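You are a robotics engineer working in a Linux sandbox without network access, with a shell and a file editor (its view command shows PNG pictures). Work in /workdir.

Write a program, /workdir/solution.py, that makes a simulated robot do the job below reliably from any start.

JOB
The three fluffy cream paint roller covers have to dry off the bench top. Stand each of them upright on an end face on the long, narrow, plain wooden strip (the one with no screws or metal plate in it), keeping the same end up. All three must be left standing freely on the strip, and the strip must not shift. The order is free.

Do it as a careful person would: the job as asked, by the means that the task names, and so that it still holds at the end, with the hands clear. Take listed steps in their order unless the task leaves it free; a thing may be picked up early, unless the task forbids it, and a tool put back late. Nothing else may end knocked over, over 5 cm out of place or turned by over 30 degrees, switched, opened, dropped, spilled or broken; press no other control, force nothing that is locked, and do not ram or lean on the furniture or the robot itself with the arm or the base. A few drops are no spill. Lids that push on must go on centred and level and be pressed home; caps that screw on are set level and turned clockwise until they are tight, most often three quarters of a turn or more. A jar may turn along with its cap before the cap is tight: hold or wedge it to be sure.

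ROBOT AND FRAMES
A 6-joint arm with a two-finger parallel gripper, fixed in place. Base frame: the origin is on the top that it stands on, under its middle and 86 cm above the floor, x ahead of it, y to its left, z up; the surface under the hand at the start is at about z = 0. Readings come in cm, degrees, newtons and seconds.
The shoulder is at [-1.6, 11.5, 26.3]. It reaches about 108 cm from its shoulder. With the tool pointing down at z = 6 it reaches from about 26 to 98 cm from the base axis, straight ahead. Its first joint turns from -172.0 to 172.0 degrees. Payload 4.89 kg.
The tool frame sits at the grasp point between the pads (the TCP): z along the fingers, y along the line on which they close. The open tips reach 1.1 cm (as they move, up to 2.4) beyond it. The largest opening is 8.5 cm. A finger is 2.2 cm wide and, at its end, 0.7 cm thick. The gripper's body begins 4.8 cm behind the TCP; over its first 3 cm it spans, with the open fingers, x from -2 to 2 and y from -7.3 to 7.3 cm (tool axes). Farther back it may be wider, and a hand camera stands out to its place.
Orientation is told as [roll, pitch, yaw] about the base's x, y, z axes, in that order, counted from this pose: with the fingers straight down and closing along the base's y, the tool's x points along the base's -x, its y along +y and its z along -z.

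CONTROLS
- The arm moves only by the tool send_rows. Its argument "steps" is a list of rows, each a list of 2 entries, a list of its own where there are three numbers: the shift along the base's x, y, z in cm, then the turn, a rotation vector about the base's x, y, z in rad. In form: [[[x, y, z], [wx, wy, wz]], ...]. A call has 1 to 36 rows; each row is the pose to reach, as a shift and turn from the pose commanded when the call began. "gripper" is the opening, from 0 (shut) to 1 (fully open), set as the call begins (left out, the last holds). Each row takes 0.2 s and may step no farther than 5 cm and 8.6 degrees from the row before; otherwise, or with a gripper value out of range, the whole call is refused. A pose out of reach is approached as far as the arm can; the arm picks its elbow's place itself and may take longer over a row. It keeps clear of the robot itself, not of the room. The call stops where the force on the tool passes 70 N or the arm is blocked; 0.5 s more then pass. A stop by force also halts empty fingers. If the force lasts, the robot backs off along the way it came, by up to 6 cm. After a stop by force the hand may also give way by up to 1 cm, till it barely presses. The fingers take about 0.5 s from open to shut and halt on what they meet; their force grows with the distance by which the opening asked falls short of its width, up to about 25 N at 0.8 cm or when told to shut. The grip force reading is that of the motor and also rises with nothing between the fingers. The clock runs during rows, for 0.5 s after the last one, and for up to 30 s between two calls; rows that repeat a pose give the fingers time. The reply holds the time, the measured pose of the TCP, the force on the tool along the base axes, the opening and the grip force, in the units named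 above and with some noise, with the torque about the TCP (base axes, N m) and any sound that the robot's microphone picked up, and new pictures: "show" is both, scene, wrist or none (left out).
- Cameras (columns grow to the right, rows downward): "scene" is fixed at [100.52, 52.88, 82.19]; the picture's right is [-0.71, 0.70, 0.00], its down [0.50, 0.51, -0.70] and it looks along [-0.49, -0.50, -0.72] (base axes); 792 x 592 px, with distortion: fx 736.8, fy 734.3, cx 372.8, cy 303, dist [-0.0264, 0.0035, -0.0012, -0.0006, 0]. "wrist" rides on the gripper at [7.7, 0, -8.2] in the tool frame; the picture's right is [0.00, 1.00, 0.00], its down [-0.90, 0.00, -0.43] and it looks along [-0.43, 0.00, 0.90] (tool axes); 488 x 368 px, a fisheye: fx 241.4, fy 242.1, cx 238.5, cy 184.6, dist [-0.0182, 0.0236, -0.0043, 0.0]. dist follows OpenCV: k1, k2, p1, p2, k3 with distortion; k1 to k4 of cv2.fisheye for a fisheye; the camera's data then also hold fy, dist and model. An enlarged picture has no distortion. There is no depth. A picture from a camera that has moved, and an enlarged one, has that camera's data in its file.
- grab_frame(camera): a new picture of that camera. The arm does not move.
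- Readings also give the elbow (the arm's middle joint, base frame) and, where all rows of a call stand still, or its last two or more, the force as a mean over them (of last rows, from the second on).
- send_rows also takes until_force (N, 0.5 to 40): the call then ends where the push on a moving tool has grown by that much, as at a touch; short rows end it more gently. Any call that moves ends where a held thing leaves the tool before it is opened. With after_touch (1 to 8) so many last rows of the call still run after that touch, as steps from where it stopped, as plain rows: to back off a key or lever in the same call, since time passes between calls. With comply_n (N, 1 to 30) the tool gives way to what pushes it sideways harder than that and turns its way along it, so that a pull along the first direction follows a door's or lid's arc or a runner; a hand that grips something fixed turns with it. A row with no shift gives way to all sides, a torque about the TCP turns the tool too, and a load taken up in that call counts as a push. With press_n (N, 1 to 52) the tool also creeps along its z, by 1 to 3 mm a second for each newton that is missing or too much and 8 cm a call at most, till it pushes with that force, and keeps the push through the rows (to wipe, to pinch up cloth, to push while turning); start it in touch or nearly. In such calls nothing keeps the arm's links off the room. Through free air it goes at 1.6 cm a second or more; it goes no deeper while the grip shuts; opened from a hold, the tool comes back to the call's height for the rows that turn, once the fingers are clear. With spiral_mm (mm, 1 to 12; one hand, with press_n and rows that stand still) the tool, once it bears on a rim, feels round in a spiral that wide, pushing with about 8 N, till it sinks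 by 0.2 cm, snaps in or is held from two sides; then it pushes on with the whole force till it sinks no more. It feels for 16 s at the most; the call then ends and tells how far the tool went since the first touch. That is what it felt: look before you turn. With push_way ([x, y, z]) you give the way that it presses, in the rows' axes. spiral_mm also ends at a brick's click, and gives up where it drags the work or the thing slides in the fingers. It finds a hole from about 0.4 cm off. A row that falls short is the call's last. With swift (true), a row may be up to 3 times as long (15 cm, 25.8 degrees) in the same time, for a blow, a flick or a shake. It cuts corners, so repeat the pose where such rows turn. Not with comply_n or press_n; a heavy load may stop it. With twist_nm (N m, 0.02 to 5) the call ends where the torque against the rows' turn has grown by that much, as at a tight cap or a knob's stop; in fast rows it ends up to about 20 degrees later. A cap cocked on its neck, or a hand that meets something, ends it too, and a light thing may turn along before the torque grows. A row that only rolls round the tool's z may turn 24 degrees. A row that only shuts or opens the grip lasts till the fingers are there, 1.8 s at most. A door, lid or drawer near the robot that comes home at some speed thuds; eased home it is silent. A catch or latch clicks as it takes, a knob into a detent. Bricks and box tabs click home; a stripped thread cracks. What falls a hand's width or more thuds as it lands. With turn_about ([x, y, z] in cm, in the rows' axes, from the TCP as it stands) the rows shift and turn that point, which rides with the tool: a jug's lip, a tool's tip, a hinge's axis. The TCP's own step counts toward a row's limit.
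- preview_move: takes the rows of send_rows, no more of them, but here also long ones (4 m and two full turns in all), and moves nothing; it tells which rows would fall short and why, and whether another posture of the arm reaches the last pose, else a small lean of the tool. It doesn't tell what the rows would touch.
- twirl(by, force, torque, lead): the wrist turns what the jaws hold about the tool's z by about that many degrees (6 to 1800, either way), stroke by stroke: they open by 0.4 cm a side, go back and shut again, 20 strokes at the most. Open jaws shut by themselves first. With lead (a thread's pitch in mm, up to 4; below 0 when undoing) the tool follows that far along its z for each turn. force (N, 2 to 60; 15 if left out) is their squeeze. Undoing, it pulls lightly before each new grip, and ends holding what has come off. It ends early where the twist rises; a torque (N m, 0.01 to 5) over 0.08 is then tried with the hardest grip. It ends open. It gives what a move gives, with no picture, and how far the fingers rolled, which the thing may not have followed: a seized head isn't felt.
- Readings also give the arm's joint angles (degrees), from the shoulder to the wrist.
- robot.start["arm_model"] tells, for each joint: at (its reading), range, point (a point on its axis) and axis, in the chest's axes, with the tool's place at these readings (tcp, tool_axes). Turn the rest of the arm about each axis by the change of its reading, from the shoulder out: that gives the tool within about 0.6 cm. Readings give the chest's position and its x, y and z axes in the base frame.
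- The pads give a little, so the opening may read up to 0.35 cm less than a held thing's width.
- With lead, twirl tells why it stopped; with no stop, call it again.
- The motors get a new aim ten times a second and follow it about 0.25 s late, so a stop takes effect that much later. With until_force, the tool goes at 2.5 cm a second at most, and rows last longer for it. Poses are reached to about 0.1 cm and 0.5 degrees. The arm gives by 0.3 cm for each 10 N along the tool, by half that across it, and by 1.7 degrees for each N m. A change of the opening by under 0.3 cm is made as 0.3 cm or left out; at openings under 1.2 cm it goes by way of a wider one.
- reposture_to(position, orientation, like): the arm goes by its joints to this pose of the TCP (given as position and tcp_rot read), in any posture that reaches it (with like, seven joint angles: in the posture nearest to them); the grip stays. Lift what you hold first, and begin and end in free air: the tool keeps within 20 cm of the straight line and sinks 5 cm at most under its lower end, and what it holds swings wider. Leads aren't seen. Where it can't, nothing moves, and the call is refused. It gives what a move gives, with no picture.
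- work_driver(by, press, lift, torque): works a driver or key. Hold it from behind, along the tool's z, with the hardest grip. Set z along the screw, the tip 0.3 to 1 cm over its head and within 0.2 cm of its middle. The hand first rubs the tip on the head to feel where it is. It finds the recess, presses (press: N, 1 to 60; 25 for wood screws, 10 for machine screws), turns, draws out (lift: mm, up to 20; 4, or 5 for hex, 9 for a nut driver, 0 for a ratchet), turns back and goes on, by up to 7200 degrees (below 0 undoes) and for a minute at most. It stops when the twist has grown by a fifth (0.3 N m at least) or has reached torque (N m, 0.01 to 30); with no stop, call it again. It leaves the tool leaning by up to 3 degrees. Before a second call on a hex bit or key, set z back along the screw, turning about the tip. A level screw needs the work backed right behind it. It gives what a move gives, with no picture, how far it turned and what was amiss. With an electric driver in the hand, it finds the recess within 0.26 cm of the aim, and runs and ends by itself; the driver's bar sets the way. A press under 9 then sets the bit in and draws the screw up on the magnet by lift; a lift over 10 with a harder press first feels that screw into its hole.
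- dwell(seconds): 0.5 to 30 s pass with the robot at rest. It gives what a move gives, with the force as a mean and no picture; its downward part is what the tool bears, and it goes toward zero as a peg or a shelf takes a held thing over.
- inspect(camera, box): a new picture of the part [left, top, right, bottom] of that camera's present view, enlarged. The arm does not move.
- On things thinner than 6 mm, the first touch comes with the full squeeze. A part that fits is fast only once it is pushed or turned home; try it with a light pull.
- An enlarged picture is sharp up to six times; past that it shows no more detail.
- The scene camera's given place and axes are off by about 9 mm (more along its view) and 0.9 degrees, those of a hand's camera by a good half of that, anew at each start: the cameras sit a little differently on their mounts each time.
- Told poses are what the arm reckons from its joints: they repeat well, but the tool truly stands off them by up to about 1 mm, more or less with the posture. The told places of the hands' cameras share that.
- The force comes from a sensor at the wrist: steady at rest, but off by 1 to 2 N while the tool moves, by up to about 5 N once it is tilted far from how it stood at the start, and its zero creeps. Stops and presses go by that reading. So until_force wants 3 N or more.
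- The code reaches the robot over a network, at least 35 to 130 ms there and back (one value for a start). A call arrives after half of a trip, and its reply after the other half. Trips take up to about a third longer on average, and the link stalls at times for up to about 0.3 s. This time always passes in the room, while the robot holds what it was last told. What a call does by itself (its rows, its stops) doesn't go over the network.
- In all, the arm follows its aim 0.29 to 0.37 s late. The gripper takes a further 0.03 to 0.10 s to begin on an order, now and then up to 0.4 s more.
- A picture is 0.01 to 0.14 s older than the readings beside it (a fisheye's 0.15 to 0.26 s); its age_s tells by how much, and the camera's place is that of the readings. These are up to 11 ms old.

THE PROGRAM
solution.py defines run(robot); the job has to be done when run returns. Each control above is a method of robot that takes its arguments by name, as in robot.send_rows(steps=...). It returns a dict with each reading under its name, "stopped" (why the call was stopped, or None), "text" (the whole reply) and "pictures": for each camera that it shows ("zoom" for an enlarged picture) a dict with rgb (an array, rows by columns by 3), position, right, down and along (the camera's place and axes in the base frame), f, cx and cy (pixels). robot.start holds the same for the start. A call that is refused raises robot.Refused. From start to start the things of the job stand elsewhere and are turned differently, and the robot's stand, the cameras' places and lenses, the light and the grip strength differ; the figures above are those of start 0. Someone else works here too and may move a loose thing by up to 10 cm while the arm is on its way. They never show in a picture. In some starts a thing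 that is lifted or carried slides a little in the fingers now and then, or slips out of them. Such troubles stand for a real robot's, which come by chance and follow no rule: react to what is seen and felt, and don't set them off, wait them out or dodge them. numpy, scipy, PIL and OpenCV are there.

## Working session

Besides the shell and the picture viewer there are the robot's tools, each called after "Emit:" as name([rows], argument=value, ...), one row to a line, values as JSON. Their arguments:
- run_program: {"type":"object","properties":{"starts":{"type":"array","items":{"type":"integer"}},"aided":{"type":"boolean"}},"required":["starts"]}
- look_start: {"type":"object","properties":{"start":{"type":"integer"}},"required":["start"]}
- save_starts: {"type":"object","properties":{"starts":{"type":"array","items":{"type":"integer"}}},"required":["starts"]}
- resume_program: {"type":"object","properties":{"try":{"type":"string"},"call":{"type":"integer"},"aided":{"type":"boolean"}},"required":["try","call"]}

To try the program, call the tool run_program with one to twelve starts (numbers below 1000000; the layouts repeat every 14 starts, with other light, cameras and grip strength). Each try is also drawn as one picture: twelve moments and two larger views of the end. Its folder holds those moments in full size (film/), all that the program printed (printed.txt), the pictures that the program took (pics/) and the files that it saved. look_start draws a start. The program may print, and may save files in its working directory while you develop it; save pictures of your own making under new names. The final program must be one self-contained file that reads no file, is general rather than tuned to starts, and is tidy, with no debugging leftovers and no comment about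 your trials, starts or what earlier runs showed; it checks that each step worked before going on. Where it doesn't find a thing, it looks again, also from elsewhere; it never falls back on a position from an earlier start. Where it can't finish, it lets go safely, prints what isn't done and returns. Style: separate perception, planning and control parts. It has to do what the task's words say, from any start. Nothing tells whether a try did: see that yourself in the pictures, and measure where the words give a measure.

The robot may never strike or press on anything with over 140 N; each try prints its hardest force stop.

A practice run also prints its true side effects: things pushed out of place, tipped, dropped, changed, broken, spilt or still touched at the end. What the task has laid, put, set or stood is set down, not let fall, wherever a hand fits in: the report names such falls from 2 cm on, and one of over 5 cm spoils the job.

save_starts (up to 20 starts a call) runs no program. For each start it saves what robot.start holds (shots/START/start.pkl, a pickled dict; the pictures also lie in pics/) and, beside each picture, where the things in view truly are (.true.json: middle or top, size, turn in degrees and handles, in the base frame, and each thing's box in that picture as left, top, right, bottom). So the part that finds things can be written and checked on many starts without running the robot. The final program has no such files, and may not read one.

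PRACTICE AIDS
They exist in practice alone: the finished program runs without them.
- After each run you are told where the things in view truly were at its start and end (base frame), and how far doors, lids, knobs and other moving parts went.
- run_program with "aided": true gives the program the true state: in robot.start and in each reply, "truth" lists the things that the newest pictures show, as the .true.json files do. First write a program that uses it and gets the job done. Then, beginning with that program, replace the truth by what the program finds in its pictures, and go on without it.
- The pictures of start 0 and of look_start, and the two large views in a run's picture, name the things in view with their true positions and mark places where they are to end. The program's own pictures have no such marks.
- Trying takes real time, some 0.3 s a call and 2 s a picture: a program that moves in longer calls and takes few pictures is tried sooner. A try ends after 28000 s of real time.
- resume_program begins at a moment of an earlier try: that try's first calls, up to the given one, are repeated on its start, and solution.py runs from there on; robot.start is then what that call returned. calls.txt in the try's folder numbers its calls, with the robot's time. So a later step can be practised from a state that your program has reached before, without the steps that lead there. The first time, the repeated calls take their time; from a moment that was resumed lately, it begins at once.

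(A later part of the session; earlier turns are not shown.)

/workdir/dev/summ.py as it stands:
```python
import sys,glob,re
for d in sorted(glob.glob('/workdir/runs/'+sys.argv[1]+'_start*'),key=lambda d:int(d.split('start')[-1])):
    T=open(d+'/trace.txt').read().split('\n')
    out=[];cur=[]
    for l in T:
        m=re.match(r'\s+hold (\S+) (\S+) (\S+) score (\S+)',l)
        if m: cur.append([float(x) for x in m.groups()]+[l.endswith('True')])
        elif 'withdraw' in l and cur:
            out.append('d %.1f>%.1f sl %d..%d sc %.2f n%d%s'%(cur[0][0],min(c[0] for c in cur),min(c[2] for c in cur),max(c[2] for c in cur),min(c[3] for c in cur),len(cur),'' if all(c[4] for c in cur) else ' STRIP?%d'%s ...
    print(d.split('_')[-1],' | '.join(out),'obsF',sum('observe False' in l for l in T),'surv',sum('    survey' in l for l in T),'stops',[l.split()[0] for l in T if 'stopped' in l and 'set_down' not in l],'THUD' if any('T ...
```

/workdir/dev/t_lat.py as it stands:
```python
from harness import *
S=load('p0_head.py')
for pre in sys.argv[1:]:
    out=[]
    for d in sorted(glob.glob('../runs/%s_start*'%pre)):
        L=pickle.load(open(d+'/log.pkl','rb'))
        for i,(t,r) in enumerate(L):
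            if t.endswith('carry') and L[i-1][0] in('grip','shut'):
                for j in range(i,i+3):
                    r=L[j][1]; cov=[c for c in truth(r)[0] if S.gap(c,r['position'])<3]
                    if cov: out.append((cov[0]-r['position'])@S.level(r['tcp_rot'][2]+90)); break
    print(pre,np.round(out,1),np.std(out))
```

Emit:
run_program(starts=[40,41,42,43,44,45,46,47,48,49,50,51], aided=true)

```text
start 40: the program ran to its end; ended at 173 s after 62 calls; force stops 0; side effects: none; picture: runs/012_start40/film.png
truly, at the start (base frame, cm): 
truly, at the end (base frame, cm): roller cover middle [95.8, -10.2, 13.5], turned -47.0 degrees; filler strip middle [71.9, -9.8, 1.0], turned 179.0 degrees; roller cover middle [83.6, -10.1, 13.5], turned -72.0 degrees; roller cover middle [47.9, -9.3, 13.5], turned 89.0 degrees; wall cleat middle [70.5, -27.0, 1.9], turned 180.0 degrees; old blocking middle [99.5, -25.0, 1.9], turned 180.0 degrees
truly, parts that move: wall cleat third screw slides from 0 (shut) to 16 (open) mm: 0 at the start, 0 to 0 on the way, 0 at the end; wall cleat second screw slides from 0 (shut) to 16 (open) mm: 0 at the start, 0 to 0 on the way, 0 at the end; old blocking first screw slides from 0 (shut) to 16 (open) mm: 16.5 at the start, 16.5 to 16.5 on the way, 16.5 at the end; old blocking second screw slides from 0 (shut) to 16 (open) mm: 16.5 at the start, 16.5 to 16.5 on the way, 16.5 at the end; wall cleat first screw slides from 0 (shut) to 16 (open) mm: 0 at the start, 0 to 0 on the way, 0 at the end; laser level switch turns from -25 (shut) to 25 (open) degrees: -25 at the start, -25 to -25 on the way, -25 at the end
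All covers stand on the strip.
calls 64 grips 3 surveys 1

start 41: the program ran to its end; ended at 155 s after 58 calls; force stops 0; side effects: none; picture: runs/012_start41/film.png
truly, at the start (base frame, cm): roller cover middle [60.0, -5.6, 11.5], turned 43.0 degrees; filler strip middle [64.5, 10.0, 1.0], turned 0.0 degrees; roller cover middle [50.9, -1.2, 11.5], turned -78.0 degrees; roller cover middle [80.2, -9.2, 11.5], turned 157.0 degrees; wall cleat first screw middle [51.5, 27.0, 5.4], slid to 0.0 (shut 0.0, open 1.6); wall cleat second screw middle [60.5, 27.0, 5.4], slid to 0.0 (shut 0.0, open 1.6); wall cleat third screw middle [69.5, 27.0, 5.4], slid to 0.0 (shut 0.0, open 1.6); wall cleat middle [60.5, 27.0, 1.9], turned 0.0 degrees; old blocking second screw middle [36.5, 25.0, 3.9], slid to 1.65 (shut 0.0, open 1.6); screw gun direction switch middle [64.4, 55.1, 17.6], slid to -0.4 (shut -0.4, open 0.4); pilot drill direction switch middle [46.4, 57.1, 17.6], slid to -0.4 (shut -0.4, open 0.4); screw gun middle [64.1, 55.3, 14.7], turned 80.0 degrees; old blocking middle [31.5, 25.0, 1.9], turned 0.0 degrees; pilot drill middle [46.1, 57.3, 14.7], turned 75.0 degrees; old blocking first screw middle [26.5, 25.0, 3.9], slid to 1.65 (shut 0.0, open 1.6)
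truly, at the end (base frame, cm): roller cover middle [64.2, 10.1, 13.5], turned 34.0 degrees; filler strip middle [64.5, 10.0, 1.0], turned 0.0 degrees; roller cover middle [50.5, 9.9, 13.5], turned -76.0 degrees; roller cover middle [80.3, 9.9, 13.5], turned 162.0 degrees; wall cleat third screw middle [69.5, 27.0, 5.4], slid to 0.0 (shut 0.0, open 1.6)
truly, parts that move: wall cleat first screw slides from 0 (shut) to 16 (open) mm: 0 at the start, 0 to 0 on the way, 0 at the end; wall cleat second screw slides from 0 (shut) to 16 (open) mm: 0 at the start, 0 to 0 on the way, 0 at the end; wall cleat third screw slides from 0 (shut) to 16 (open) mm: 0 at the start, 0 to 0 on the way, 0 at the end; old blocking second screw slides from 0 (shut) to 16 (open) mm: 16.5 at the start, 16.5 to 16.5 on the way, 16.5 at the end; screw gun direction switch slides from -4 (shut) to 4 (open) mm: -4 at the start, -4 to -4 on the way, -4 at the end; pilot drill direction switch slides from -4 (shut) to 4 (open) mm: -4 at the start, -4 to -4 on the way, -4 at the end; old blocking first screw slides from 0 (shut) to 16 (open) mm: 16.5 at the start, 16.5 to 16.5 on the way, 16.5 at the end; moisture meter measure button slides from 0 (shut) to 4 (open) mm: -0 at the start, -0 to -0 on the way, -0 at the end
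All covers stand on the strip.
calls 60 grips 3 surveys 1

start 42: the program ran to its end; ended at 150 s after 56 calls; force stops 0; side effects: none; picture: runs/012_start42/film.png
truly, at the start (base frame, cm): roller cover middle [55.3, -7.6, 11.5], turned -77.0 degrees; filler strip middle [54.2, 8.1, 1.0], turned 180.0 degrees; roller cover middle [69.0, -5.0, 11.5], turned -108.0 degrees; roller cover middle [90.8, 4.2, 11.5], turned -143.0 degrees
truly, at the end (base frame, cm): roller cover middle [54.1, 8.0, 13.5], turned -69.0 degrees; filler strip middle [54.2, 8.1, 1.0], turned 180.0 degrees; roller cover middle [66.1, 8.0, 13.5], turned -105.0 degrees; roller cover middle [77.8, 7.9, 13.5], turned -146.0 degrees; wall cleat third screw middle [60.5, 27.0, 5.4], slid to 0.0 (shut 0.0, open 1.6)
truly, parts that move: wall cleat third screw slides from 0 (shut) to 16 (open) mm: 0 at the start, 0 to 0 on the way, 0 at the end; wall cleat second screw slides from 0 (shut) to 16 (open) mm: 0 at the start, 0 to 0 on the way, 0 at the end; wall cleat first screw slides from 0 (shut) to 16 (open) mm: 0 at the start, 0 to 0 on the way, 0 at the end; moisture meter measure button slides from 0 (shut) to 4 (open) mm: -0 at the start, -0 to -0 on the way, -0 at the end; old blocking second screw slides from 0 (shut) to 16 (open) mm: 16.5 at the start, 16.5 to 16.5 on the way, 16.5 at the end
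All covers stand on the strip.
calls 58 grips 3 surveys 1

start 43: the program ran to its end; ended at 163 s after 58 calls; force stops 0; side effects: none; picture: runs/012_start43/film.png
truly, at the start (base frame, cm): roller cover middle [44.1, -7.8, 11.5], turned -12.0 degrees; filler strip middle [56.1, 4.8, 1.0], turned 175.0 degrees; roller cover middle [66.7, -6.4, 11.5], turned 177.0 degrees; roller cover middle [99.9, 3.9, 11.5], turned -93.0 degrees; wall cleat first screw middle [47.0, 22.3, 5.4], slid to 0.0 (shut 0.0, open 1.6); old blocking second screw middle [32.0, 20.3, 3.9], slid to 1.65 (shut 0.0, open 1.6); wall cleat second screw middle [56.0, 22.3, 5.4], slid to 0.0 (shut 0.0, open 1.6); pilot drill middle [46.1, 57.3, 14.7], turned 75.0 degrees; old blocking middle [27.0, 20.3, 1.9], turned 0.0 degrees; old blocking first screw middle [22.0, 20.3, 3.9], slid to 1.65 (shut 0.0, open 1.6); wall cleat middle [56.0, 22.3, 1.9], turned 0.0 degrees; wall cleat third screw middle [65.0, 22.3, 5.4], slid to 0.0 (shut 0.0, open 1.6); screw gun direction switch middle [64.4, 55.1, 17.6], slid to -0.4 (shut -0.4, open 0.4); screw gun middle [64.1, 55.3, 14.7], turned 80.0 degrees; pilot drill chuck middle [48.5, 66.4, 20.8], turned to 0.0 degrees (shut 0.0, open 360.0); screw gun trigger middle [64.5, 58.0, 16.1], slid to -0.0 (shut 0.0, open 0.8)
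truly, at the end (base frame, cm): roller cover middle [46.1, 5.1, 13.5], turned -3.0 degrees; filler strip middle [56.1, 4.8, 1.0], turned 175.0 degrees; roller cover middle [67.8, 3.5, 13.5], turned 177.0 degrees; roller cover middle [79.9, 2.7, 13.5], turned -103.0 degrees; wall cleat third screw middle [65.0, 22.3, 5.4], slid to 0.0 (shut 0.0, open 1.6); wall cleat second screw middle [56.0, 22.3, 5.4], slid to 0.0 (shut 0.0, open 1.6)
truly, parts that move: wall cleat first screw slides from 0 (shut) to 16 (open) mm: 0 at the start, 0 to 0 on the way, 0 at the end; old blocking second screw slides from 0 (shut) to 16 (open) mm: 16.5 at the start, 16.5 to 16.5 on the way, 16.5 at the end; wall cleat second screw slides from 0 (shut) to 16 (open) mm: 0 at the start, 0 to 0 on the way, 0 at the end; old blocking first screw slides from 0 (shut) to 16 (open) mm: 16.5 at the start, 16.5 to 16.5 on the way, 16.5 at the end; wall cleat third screw slides from 0 (shut) to 16 (open) mm: 0 at the start, 0 to 0 on the way, 0 at the end; screw gun direction switch slides from -4 (shut) to 4 (open) mm: -4 at the start, -4 to -4 on the way, -4 at the end; pilot drill chuck turns from 0 (shut) to 360 (open) degrees: 0 at the start, 0 to 0 on the way, 0 at the end; screw gun trigger slides from 0 (shut) to 8 (open) mm: -0 at the start, -0 to -0 on the way, -0 at the end
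All covers stand on the strip.
calls 60 grips 3 surveys 1

start 44: the program ran to its end; ended at 197 s after 72 calls; force stops 0; side effects: none; picture: runs/012_start44/film.png
truly, at the start (base frame, cm): roller cover middle [50.3, -6.9, 11.5], turned -23.0 degrees; filler strip middle [57.8, 9.2, 1.0], turned 2.0 degrees; roller cover middle [76.7, -7.3, 11.5], turned -169.0 degrees; roller cover middle [92.2, -8.2, 11.5], turned 45.0 degrees
truly, at the end (base frame, cm): roller cover middle [49.8, 8.8, 13.5], turned -11.0 degrees; filler strip middle [57.8, 9.2, 1.0], turned 2.0 degrees; roller cover middle [69.8, 9.6, 13.5], turned -161.0 degrees; roller cover middle [81.7, 10.2, 13.5], turned 65.0 degrees; wall cleat third screw middle [64.8, 27.0, 5.4], slid to 0.0 (shut 0.0, open 1.6)
truly, parts that move: wall cleat third screw slides from 0 (shut) to 16 (open) mm: 0 at the start, 0 to 0 on the way, 0 at the end; wall cleat second screw slides from 0 (shut) to 16 (open) mm: 0 at the start, 0 to 0 on the way, 0 at the end; wall cleat first screw slides from 0 (shut) to 16 (open) mm: 0 at the start, 0 to 0 on the way, 0 at the end; laser level switch turns from -25 (shut) to 25 (open) degrees: -25 at the start, -25 to -25 on the way, -25 at the end; old blocking second screw slides from 0 (shut) to 16 (open) mm: 16.5 at the start, 16.5 to 16.5 on the way, 16.5 at the end; old blocking first screw slides from 0 (shut) to 16 (open) mm: 16.5 at the start, 16.5 to 16.5 on the way, 16.5 at the end
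All covers stand on the strip.
calls 74 grips 4 surveys 1

start 45: the program ran to its end; ended at 162 s after 60 calls; force stops 0; side effects: none; picture: runs/012_start45/film.png
truly, at the start (base frame, cm): roller cover middle [104.5, -8.4, 11.5], turned -13.0 degrees; filler strip middle [65.4, -10.0, 1.0], turned 180.0 degrees; roller cover middle [50.3, 6.9, 11.5], turned 173.0 degrees; roller cover middle [31.8, 6.7, 11.5], turned 26.0 degrees
truly, at the end (base frame, cm): roller cover middle [89.3, -9.9, 13.5], turned -8.0 degrees; filler strip middle [65.4, -10.0, 1.0], turned 180.0 degrees; roller cover middle [53.0, -10.0, 13.5], turned 162.0 degrees; roller cover middle [41.4, -9.9, 13.5], turned 11.0 degrees; wall cleat first screw middle [78.4, -27.0, 5.4], slid to 0.0 (shut 0.0, open 1.6); wall cleat second screw middle [69.4, -27.0, 5.4], slid to 0.0 (shut 0.0, open 1.6); wall cleat third screw middle [60.4, -27.0, 5.4], slid to 0.0 (shut 0.0, open 1.6); wall cleat middle [69.4, -27.0, 1.9], turned 180.0 degrees; old blocking second screw middle [93.4, -25.0, 3.9], slid to 1.65 (shut 0.0, open 1.6); old blocking middle [98.4, -25.0, 1.9], turned 180.0 degrees
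truly, parts that move: wall cleat first screw slides from 0 (shut) to 16 (open) mm: 0 at the start, 0 to 0 on the way, 0 at the end; wall cleat second screw slides from 0 (shut) to 16 (open) mm: 0 at the start, 0 to 0 on the way, 0 at the end; old blocking second screw slides from 0 (shut) to 16 (open) mm: 16.5 at the start, 16.5 to 16.5 on the way, 16.5 at the end; wall cleat third screw slides from 0 (shut) to 16 (open) mm: 0 at the start, 0 to 0 on the way, 0 at the end; old blocking first screw slides from 0 (shut) to 16 (open) mm: 16.5 at the start, 16.5 to 16.5 on the way, 16.5 at the end; moisture meter measure button slides from 0 (shut) to 4 (open) mm: -0 at the start, -0 to -0 on the way, -0 at the end
All covers stand on the strip.
calls 62 grips 3 surveys 1

start 46: the program ran to its end; ended at 161 s after 59 calls; force stops 0; side effects: none; picture: runs/012_start46/film.png
truly, at the start (base frame, cm): roller cover middle [37.0, -8.8, 11.5], turned 89.0 degrees; filler strip middle [52.0, 10.0, 1.0], turned 0.0 degrees; roller cover middle [56.8, -2.1, 11.5], turned -76.0 degrees; roller cover middle [76.5, -8.6, 11.5], turned 82.0 degrees; wall cleat third screw middle [57.0, 27.0, 5.4], slid to 0.0 (shut 0.0, open 1.6); wall cleat second screw middle [48.0, 27.0, 5.4], slid to 0.0 (shut 0.0, open 1.6); wall cleat middle [48.0, 27.0, 1.9], turned 0.0 degrees; wall cleat first screw middle [39.0, 27.0, 5.4], slid to 0.0 (shut 0.0, open 1.6); drawer front middle [75.0, 25.0, 1.0], turned 0.0 degrees
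truly, at the end (base frame, cm): roller cover middle [35.8, 10.0, 13.5], turned 105.0 degrees; filler strip middle [52.0, 10.0, 1.0], turned 0.0 degrees; roller cover middle [56.1, 9.9, 13.5], turned -73.0 degrees; roller cover middle [75.9, 9.9, 13.5], turned 89.0 degrees; wall cleat third screw middle [57.0, 27.0, 5.4], slid to 0.0 (shut 0.0, open 1.6)
truly, parts that move: wall cleat third screw slides from 0 (shut) to 16 (open) mm: 0 at the start, 0 to 0 on the way, 0 at the end; wall cleat second screw slides from 0 (shut) to 16 (open) mm: 0 at the start, 0 to 0 on the way, 0 at the end; wall cleat first screw slides from 0 (shut) to 16 (open) mm: 0 at the start, 0 to 0 on the way, 0 at the end; old blocking second screw slides from 0 (shut) to 16 (open) mm: 16.5 at the start, 16.5 to 16.5 on the way, 16.5 at the end; pilot drill direction switch slides from -4 (shut) to 4 (open) mm: -4 at the start, -4 to -4 on the way, -4 at the end; old blocking first screw slides from 0 (shut) to 16 (open) mm: 16.5 at the start, 16.5 to 16.5 on the way, 16.5 at the end
All covers stand on the strip.
calls 61 grips 3 surveys 1

start 47: the program ran to its end; ended at 167 s after 60 calls; force stops 0; side effects: none; picture: runs/012_start47/film.png
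truly, at the start (base frame, cm): roller cover middle [107.5, -0.9, 11.5], turned 80.0 degrees; filler strip middle [61.1, -8.7, 1.0], turned -178.0 degrees; roller cover middle [82.9, 3.4, 11.5], turned 93.0 degrees; roller cover middle [39.1, 3.8, 11.5], turned -14.0 degrees; drawer front middle [51.2, -25.0, 1.0], turned 180.0 degrees; wall cleat third screw middle [69.2, -27.0, 5.4], slid to 0.0 (shut 0.0, open 1.6); screw gun direction switch middle [55.6, -55.1, 17.6], slid to -0.4 (shut -0.4, open 0.4); wall cleat second screw middle [78.2, -27.0, 5.4], slid to 0.0 (shut 0.0, open 1.6); screw gun middle [55.9, -55.3, 14.7], turned -100.0 degrees; moisture meter measure button middle [39.0, -45.3, 3.4], slid to -0.0 (shut 0.0, open 0.4); wall cleat middle [78.2, -27.0, 1.9], turned 180.0 degrees
truly, at the end (base frame, cm): roller cover middle [85.0, -7.7, 13.5], turned 83.0 degrees; filler strip middle [61.1, -8.7, 1.0], turned -178.0 degrees; roller cover middle [68.9, -8.4, 13.5], turned 137.0 degrees; roller cover middle [38.5, -9.7, 13.5], turned -18.0 degrees; wall cleat third screw middle [69.2, -27.0, 5.4], slid to 0.0 (shut 0.0, open 1.6); wall cleat second screw middle [78.2, -27.0, 5.4], slid to 0.0 (shut 0.0, open 1.6); wall cleat middle [78.2, -27.0, 1.9], turned 180.0 degrees
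truly, parts that move: wall cleat third screw slides from 0 (shut) to 16 (open) mm: 0 at the start, 0 to 0 on the way, 0 at the end; screw gun direction switch slides from -4 (shut) to 4 (open) mm: -4 at the start, -4 to -4 on the way, -4 at the end; wall cleat second screw slides from 0 (shut) to 16 (open) mm: 0 at the start, 0 to 0 on the way, 0 at the end; moisture meter measure button slides from 0 (shut) to 4 (open) mm: -0 at the start, -0 to -0 on the way, -0 at the end; wall cleat first screw slides from 0 (shut) to 16 (open) mm: 0 at the start, 0 to 0 on the way, 0 at the end; old blocking second screw slides from 0 (shut) to 16 (open) mm: 16.5 at the start, 16.5 to 16.5 on the way, 16.5 at the end; old blocking first screw slides from 0 (shut) to 16 (open) mm: 16.5 at the start, 16.5 to 16.5 on the way, 16.5 at the end
All covers stand on the strip.
calls 62 grips 3 surveys 1

start 48: the program ran to its end; ended at 162 s after 58 calls; force stops 0; side effects: none; picture: runs/012_start48/film.png
truly, at the start (base frame, cm): roller cover middle [71.0, -73.7, 11.5], turned 123.0 degrees; filler strip middle [39.6, -53.7, 1.0], turned 135.0 degrees; roller cover middle [61.9, -51.8, 11.5], turned 49.0 degrees; roller cover middle [41.1, -41.4, 11.5], turned -13.0 degrees
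truly, at the end (base frame, cm): roller cover middle [56.6, -70.6, 13.5], turned 127.0 degrees; filler strip middle [39.6, -53.7, 1.0], turned 135.0 degrees; roller cover middle [47.8, -61.9, 13.5], turned 45.0 degrees; roller cover middle [34.0, -48.0, 13.5], turned -8.0 degrees; wall cleat first screw middle [36.8, -75.0, 5.4], slid to 0.0 (shut 0.0, open 1.6); wall cleat second screw middle [30.4, -68.6, 5.4], slid to 0.0 (shut 0.0, open 1.6); wall cleat third screw middle [24.0, -62.2, 5.4], slid to 0.0 (shut 0.0, open 1.6); wall cleat middle [30.4, -68.6, 1.9], turned 135.0 degrees; old blocking second screw middle [48.8, -84.1, 3.9], slid to 1.65 (shut 0.0, open 1.6); old blocking middle [52.3, -87.7, 1.9], turned 135.0 degrees
truly, parts that move: wall cleat first screw slides from 0 (shut) to 16 (open) mm: 0 at the start, 0 to 0 on the way, 0 at the end; wall cleat second screw slides from 0 (shut) to 16 (open) mm: 0 at the start, 0 to 0 on the way, 0 at the end; wall cleat third screw slides from 0 (shut) to 16 (open) mm: 0 at the start, 0 to 0 on the way, 0 at the end; old blocking second screw slides from 0 (shut) to 16 (open) mm: 16.5 at the start, 16.5 to 16.5 on the way, 16.5 at the end; old blocking first screw slides from 0 (shut) to 16 (open) mm: 16.5 at the start, 16.5 to 16.5 on the way, 16.5 at the end; moisture meter measure button slides from 0 (shut) to 4 (open) mm: -0 at the start, -0 to -0 on the way, -0 at the end
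All covers stand on the strip.
calls 60 grips 3 surveys 1

start 49: the program ran to its end; ended at 166 s after 58 calls; force stops 0; side effects: none; picture: runs/012_start49/film.png
truly, at the start (base frame, cm): roller cover middle [64.4, -4.6, 11.5], turned -33.0 degrees; filler strip middle [60.0, 5.9, 1.0], turned 0.0 degrees; roller cover middle [54.1, -4.6, 11.5], turned -144.0 degrees; roller cover middle [108.5, -5.8, 11.5], turned -73.0 degrees
truly, at the end (base frame, cm): roller cover middle [65.7, 6.0, 13.5], turned 2.0 degrees; filler strip middle [60.0, 5.9, 1.0], turned 0.0 degrees; roller cover middle [51.9, 6.0, 13.5], turned -137.0 degrees; roller cover middle [83.7, 6.0, 13.5], turned -70.0 degrees; wall cleat third screw middle [65.0, 22.9, 5.4], slid to 0.0 (shut 0.0, open 1.6)
truly, parts that move: wall cleat third screw slides from 0 (shut) to 16 (open) mm: 0 at the start, 0 to 0 on the way, 0 at the end; wall cleat second screw slides from 0 (shut) to 16 (open) mm: 0 at the start, 0 to 0 on the way, 0 at the end; wall cleat first screw slides from 0 (shut) to 16 (open) mm: 0 at the start, 0 to 0 on the way, 0 at the end; laser level switch turns from -25 (shut) to 25 (open) degrees: -25 at the start, -25 to -25 on the way, -25 at the end; old blocking second screw slides from 0 (shut) to 16 (open) mm: 16.5 at the start, 16.5 to 16.5 on the way, 16.5 at the end; old blocking first screw slides from 0 (shut) to 16 (open) mm: 16.5 at the start, 16.5 to 16.5 on the way, 16.5 at the end
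All covers stand on the strip.
calls 60 grips 3 surveys 1

start 50: the program ran to its end; ended at 161 s after 59 calls; force stops 0; side effects: none; picture: runs/012_start50/film.png
truly, at the start (base frame, cm): roller cover middle [53.4, -4.0, 11.5], turned 92.0 degrees; filler strip middle [60.0, 6.4, 1.0], turned 0.0 degrees; roller cover middle [69.8, -5.1, 11.5], turned -6.0 degrees; roller cover middle [110.6, -8.1, 11.5], turned -74.0 degrees; wall cleat first screw middle [47.0, 23.4, 5.4], slid to 0.0 (shut 0.0, open 1.6); wall cleat second screw middle [56.0, 23.4, 5.4], slid to 0.0 (shut 0.0, open 1.6); old blocking second screw middle [32.0, 21.4, 3.9], slid to 1.65 (shut 0.0, open 1.6); wall cleat middle [56.0, 23.4, 1.9], turned 0.0 degrees; wall cleat third screw middle [65.0, 23.4, 5.4], slid to 0.0 (shut 0.0, open 1.6); old blocking middle [27.0, 21.4, 1.9], turned 0.0 degrees; old blocking first screw middle [22.0, 21.4, 3.9], slid to 1.65 (shut 0.0, open 1.6)
truly, at the end (base frame, cm): roller cover middle [53.8, 6.2, 13.5], turned 98.0 degrees; filler strip middle [60.0, 6.4, 1.0], turned 0.0 degrees; roller cover middle [70.0, 6.4, 13.5], turned 0.0 degrees; roller cover middle [83.9, 6.3, 13.5], turned -71.0 degrees; wall cleat third screw middle [65.0, 23.4, 5.4], slid to 0.0 (shut 0.0, open 1.6)
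truly, parts that move: wall cleat first screw slides from 0 (shut) to 16 (open) mm: 0 at the start, 0 to 0 on the way, 0 at the end; wall cleat second screw slides from 0 (shut) to 16 (open) mm: 0 at the start, 0 to 0 on the way, 0 at the end; old blocking second screw slides from 0 (shut) to 16 (open) mm: 16.5 at the start, 16.5 to 16.5 on the way, 16.5 at the end; wall cleat third screw slides from 0 (shut) to 16 (open) mm: 0 at the start, 0 to 0 on the way, 0 at the end; old blocking first screw slides from 0 (shut) to 16 (open) mm: 16.5 at the start, 16.5 to 16.5 on the way, 16.5 at the end; laser level switch turns from -25 (shut) to 25 (open) degrees: -25 at the start, -25 to -25 on the way, -25 at the end; moisture meter measure button slides from 0 (shut) to 4 (open) mm: -0 at the start, -0 to -0 on the way, -0 at the end
All covers stand on the strip.
calls 61 grips 3 surveys 1

start 51: the program ran to its end; ended at 171 s after 63 calls; force stops 0; side effects: none; picture: runs/012_start51/film.png
truly, at the start (base frame, cm): 
truly, at the end (base frame, cm): roller cover middle [103.6, -13.3, 13.5], turned -81.0 degrees; filler strip middle [80.0, -13.1, 1.0], turned 180.0 degrees; roller cover middle [79.3, -13.4, 13.5], turned 52.0 degrees; roller cover middle [55.6, -13.1, 13.5], turned -124.0 degrees; wall cleat second screw middle [84.0, -30.1, 5.4], slid to 0.0 (shut 0.0, open 1.6); wall cleat third screw middle [75.0, -30.1, 5.4], slid to 0.0 (shut 0.0, open 1.6); wall cleat middle [84.0, -30.1, 1.9], turned 180.0 degrees; screw gun direction switch middle [75.5, -55.2, 17.6], slid to -0.4 (shut -0.4, open 0.4); screw gun middle [75.9, -55.4, 14.7], turned -100.0 degrees
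truly, parts that move: wall cleat second screw slides from 0 (shut) to 16 (open) mm: 0 at the start, 0 to 0 on the way, 0 at the end; wall cleat third screw slides from 0 (shut) to 16 (open) mm: 0 at the start, 0 to 0 on the way, 0 at the end; wall cleat first screw slides from 0 (shut) to 16 (open) mm: 0 at the start, 0 to 0 on the way, 0 at the end; screw gun direction switch slides from -4 (shut) to 4 (open) mm: -4 at the start, -4 to -4 on the way, -4 at the end; old blocking second screw slides from 0 (shut) to 16 (open) mm: 16.5 at the start, 16.5 to 16.5 on the way, 16.5 at the end; old blocking first screw slides from 0 (shut) to 16 (open) mm: 16.5 at the start, 16.5 to 16.5 on the way, 16.5 at the end; moisture meter measure button slides from 0 (shut) to 4 (open) mm: -0 at the start, -0 to -0 on the way, -0 at the end; laser level switch turns from -25 (shut) to 25 (open) degrees: -25 at the start, -25 to -25 on the way, -25 at the end
All covers stand on the strip.
calls 65 grips 3 surveys 1
```

```bash
cd /workdir/dev; python summ.py 012; python t_lat.py 012; grep -h "shut" ../runs/012_*/trace.txt | grep stopped | cut -c1-150; grep -n -A14 "hold -0\|hold 0\|hold 1\.[0-5]" ../runs/012_start44/trace.txt | cut -c1-180 | head -40; tail -n 22 ../runs/012_start43/trace.txt | cut -c1-180
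```

```text
start40 d 2.9>2.9 sl 48..49 sc 1.30 n10 | d 3.0>3.0 sl -1..0 sc 1.21 n10 | d 3.1>3.1 sl 0..0 sc 1.35 n13 obsF 0 surv 1 stops []  
start41 d 3.1>3.1 sl -1..0 sc 1.32 n11 | d 3.0>3.0 sl -1..0 sc 1.37 n10 | d 3.1>3.1 sl 0..0 sc 1.29 n8 obsF 0 surv 1 stops []  
start42 d 3.0>3.0 sl -1..0 sc 1.36 n9 | d 3.1>3.1 sl 0..0 sc 1.20 n9 | d 3.0>3.0 sl -1..0 sc 1.10 n9 obsF 0 surv 1 stops []  
start43 d 3.1>3.1 sl 14..15 sc 1.46 n12 | d 3.0>3.0 sl 0..0 sc 1.35 n8 | d 3.2>2.9 sl 0..1 sc 1.10 n9 obsF 0 surv 1 stops []  
start44 d 3.3>0.5 sl 12..14 sc 1.46 n5 | d 3.2>2.9 sl -1..0 sc 1.38 n9 | d 3.0>3.0 sl 0..0 sc 1.34 n11 | d 3.1>3.1 sl 0..0 sc 1.24 n10 obsF 0 surv 1 stops []  
start45 d 2.9>2.9 sl 23..24 sc 1.20 n9 | d 3.1>2.8 sl 0..1 sc 1.19 n11 | d 3.0>2.9 sl 0..0 sc 1.05 n11 obsF 0 surv 1 stops []  
start46 d 3.1>3.1 sl -1..0 sc 1.35 n11 | d 3.1>3.0 sl 0..0 sc 1.23 n9 | d 3.0>3.0 sl 0..0 sc 1.29 n10 obsF 0 surv 1 stops []  
start47 d 3.0>2.9 sl 31..34 sc 1.24 n12 | d 2.9>2.9 sl 0..0 sc 1.29 n10 | d 3.0>2.9 sl -1..0 sc 1.36 n9 obsF 0 surv 1 stops []  
start48 d 3.1>2.9 sl 23..24 sc 1.21 n9 | d 2.7>2.7 sl -3..0 sc 1.06 n12 | d 3.0>3.0 sl -1..0 sc 1.20 n7 obsF 0 surv 1 stops []  
start49 d 2.8>2.8 sl 43..44 sc 1.20 n13 | d 3.0>3.0 sl -2..0 sc 1.17 n8 | d 3.0>3.0 sl -1..0 sc 1.22 n8 obsF 0 surv 1 stops []  
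start50 d 2.8>2.8 sl 43..44 sc 1.32 n14 | d 3.0>3.0 sl 0..0 sc 1.34 n8 | d 3.0>2.8 sl 0..0 sc 1.29 n8 obsF 0 surv 1 stops []  
start51 d 2.8>2.8 sl 42..44 sc 1.35 n9 | d 2.9>2.9 sl -1..-1 sc 1.39 n11 | d 3.0>3.0 sl -1..0 sc 1.38 n14 obsF 0 surv 1 stops []  
012 [ 0.1  0.   0.2 -0.1  0.2  0.   0.  -0.  -0.4 -0.7  0.1  0.  -0.   0.   0.   0.   0.1 -0.  -0.   0.1 -0.  -0.4 -0.1 -0.1  0.  -0.   0.  -0.2  0.  -0.1 -0.  -0.4  0. ] 0.1750036595863591
21:    hold 0.52 -0.99 12 score 1.46 foot [87.87 -0.48  0.35] stays True
22-15 carry/set_down  53.30 [88.74, -0.76, 22.86] [0.3, -12.2, -19.4] 2.88 Fz -0.10   
23-16 carry/set_down  54.60 [88.84, -0.77, 22.8] [0.1, -11.9, -19.3] 2.92 Fz 1.40 stopped in row 4: the force on the tool changed by as much a  
24:    hold 0.52 -0.99 12 score 1.51 foot [87.87 -0.43  0.32] stays True
25-17 withdraw/open  56.50 [88.83, -0.78, 22.76] [-0.4, -12.2, -19.2] 8.51 Fz 0.80   
26-18 withdraw  59.90 [86.72, -0.06, 33.04] [0.0, -11.9, -19.3] 8.51 Fz 0.40   [(50.3,-6.9,11.5,0),(76.7,-7.3,11.5,0),(87.7,-0.3,11.5,0)]
27-    observe True True [50.31 -6.93  0.  ] [76.73 -7.32  0.  ] [87.72 -0.37  0.  ]
28-19 approach  62.80 [87.71, -0.38, 30.0] [0.1, -0.1, -0.2] 8.51 Fz 0.30   
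29-    observe True True [50.31 -6.93  0.  ] [76.74 -7.32  0.  ] [87.71 -0.37  0.  ]
30-20 approach  66.00 [87.7, -0.4, 26.05] [0.1, -0.1, -0.2] 8.51 Fz 0.40   
31-    observe True True [50.31 -6.93  0.  ] [76.73 -7.35  0.  ] [87.74 -0.36  0.  ]
32-21 approach  70.40 [87.77, -0.3, 19.24] [0.1, -0.1, -0.2] 8.51 Fz 0.20   
33-    observe True True [50.31 -6.93  0.  ] [76.71 -7.4   0.  ] [87.73 -0.38  0.  ]
34-22 shut  72.90 [87.8, -0.32, 19.93] [-0.1, 0.1, -0.5] 3.08 Fz 7.40   
35-23 shut  74.80 [87.79, -0.32, 19.95] [-0.1, 0.1, -0.4] 2.92 Fz 6.80   
36-24 carry  77.00 [87.73, -0.32, 22.78] [-0.1, 0.1, -0.4] 2.88 Fz -0.70   
37-    hold 3.20 -0.04 -1 score 1.55 foot [88.   -0.32  2.98] stays True
38-25 carry  79.30 [86.5, 2.23, 23.01] [0.2, 1.1, 0.0] 2.88 Fz -0.50   
48 carry  133.80 [44.43, -4.73, 22.99] [-0.1, -0.2, -10.4] 2.76 Fz -0.10   [(44.3,-5.3,14.8,1),(67.8,3.5,13.5,0),(79.9,2.7,13.5,0)]
    hold 3.34 0.00 0 score 1.46 foot [44.5  -4.74  3.33] stays True
49 carry  136.10 [44.93, -1.83, 22.88] [0.3, -0.4, -8.9] 2.76 Fz 0.00   [(44.9,-2.4,14.6,1),(67.8,3.5,13.5,0),(79.9,2.7,13.5,0)]
    hold 3.34 0.00 0 score 1.33 foot [45.07 -1.85  3.22] stays True
50 carry  138.20 [45.22, -0.62, 22.87] [-0.2, 0.3, -7.8] 2.76 Fz -1.10   [(45.0,-1.3,14.2,1),(67.8,3.5,13.5,0),(79.9,2.7,13.5,0)]
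    hold 2.89 0.00 0 score 1.13 foot [45.12 -0.61  2.76] stays True
51 carry  141.80 [45.3, 0.6, 23.31] [-0.1, 0.3, -7.8] 2.76 Fz -0.80   [(45.1,-0.1,14.7,1),(67.8,3.5,13.5,0),(79.9,2.7,13.5,0)]
    hold 2.89 0.00 0 score 1.16 foot [45.2   0.61  3.2 ] stays True
52 carry  144.00 [45.32, 1.74, 23.34] [0.2, -0.3, -7.3] 2.76 Fz -0.30   [(45.3,1.1,14.7,0),(67.8,3.5,13.5,0),(79.9,2.7,13.5,0)]
    hold 2.89 0.00 0 score 1.10 foot [45.43  1.73  3.23] stays True
53 carry  146.30 [45.85, 4.76, 23.25] [0.0, 0.1, -5.6] 2.76 Fz -0.20   [(45.7,4.1,14.6,1),(67.8,3.5,13.5,0),(79.9,2.7,13.5,0)]
    hold 2.89 0.00 0 score 1.15 foot [45.82  4.76  3.14] stays True
54 carry  148.20 [46.01, 5.73, 23.33] [0.0, 0.1, -5.6] 2.76 Fz -1.10   [(45.9,5.1,14.7,1),(67.8,3.5,13.5,0),(79.9,2.7,13.5,0)]
    hold 2.89 0.00 1 score 1.15 foot [45.63  5.77  3.22] stays True
55 carry/set_down  149.70 [46.01, 5.72, 23.31] [0.1, -1.0, -5.1] 2.76 Fz -0.90   [(46.1,5.1,14.7,0),(67.8,3.5,13.5,0),(79.9,2.7,13.5,0)]
56 carry/set_down  151.80 [46.0, 5.75, 22.15] [0.1, -1.0, -5.1] 2.76 Fz 0.40 stopped in row 8: the force on the tool changed by as much a  [(46.0,5.1,13.5,0),(67.8,3.5,13.5,0),(79.
    hold 2.89 0.00 0 score 1.13 foot [46.35  5.72  2.04] stays True
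57 withdraw/open  153.80 [46.02, 5.83, 22.13] [-0.5, -1.0, -5.1] 8.48 Fz 0.00   [(46.1,5.1,13.5,0),(67.8,3.5,13.5,0),(79.9,2.7,13.5,0)]
58 withdraw  157.40 [45.82, 5.82, 32.99] [-0.1, -1.2, -5.1] 8.52 Fz -0.50   [(46.1,5.1,13.5,0),(67.8,3.5,13.5,0),(79.9,2.7,13.5,0)]
    observe True True [79.81  2.83  2.  ] [67.75  3.55  2.  ] [46.03  5.17  2.  ]
59 confirm  162.50 [67.22, -3.96, 40.04] [0.1, -0.1, -95.1] 8.52 Fz -0.60   [(46.1,5.1,13.5,0),(67.8,3.5,13.5,0),(79.9,2.7,13.5,0)]
    observe True True [79.79  2.83  2.  ] [67.76  3.5   2.  ] [45.97  5.11  2.  ]
```

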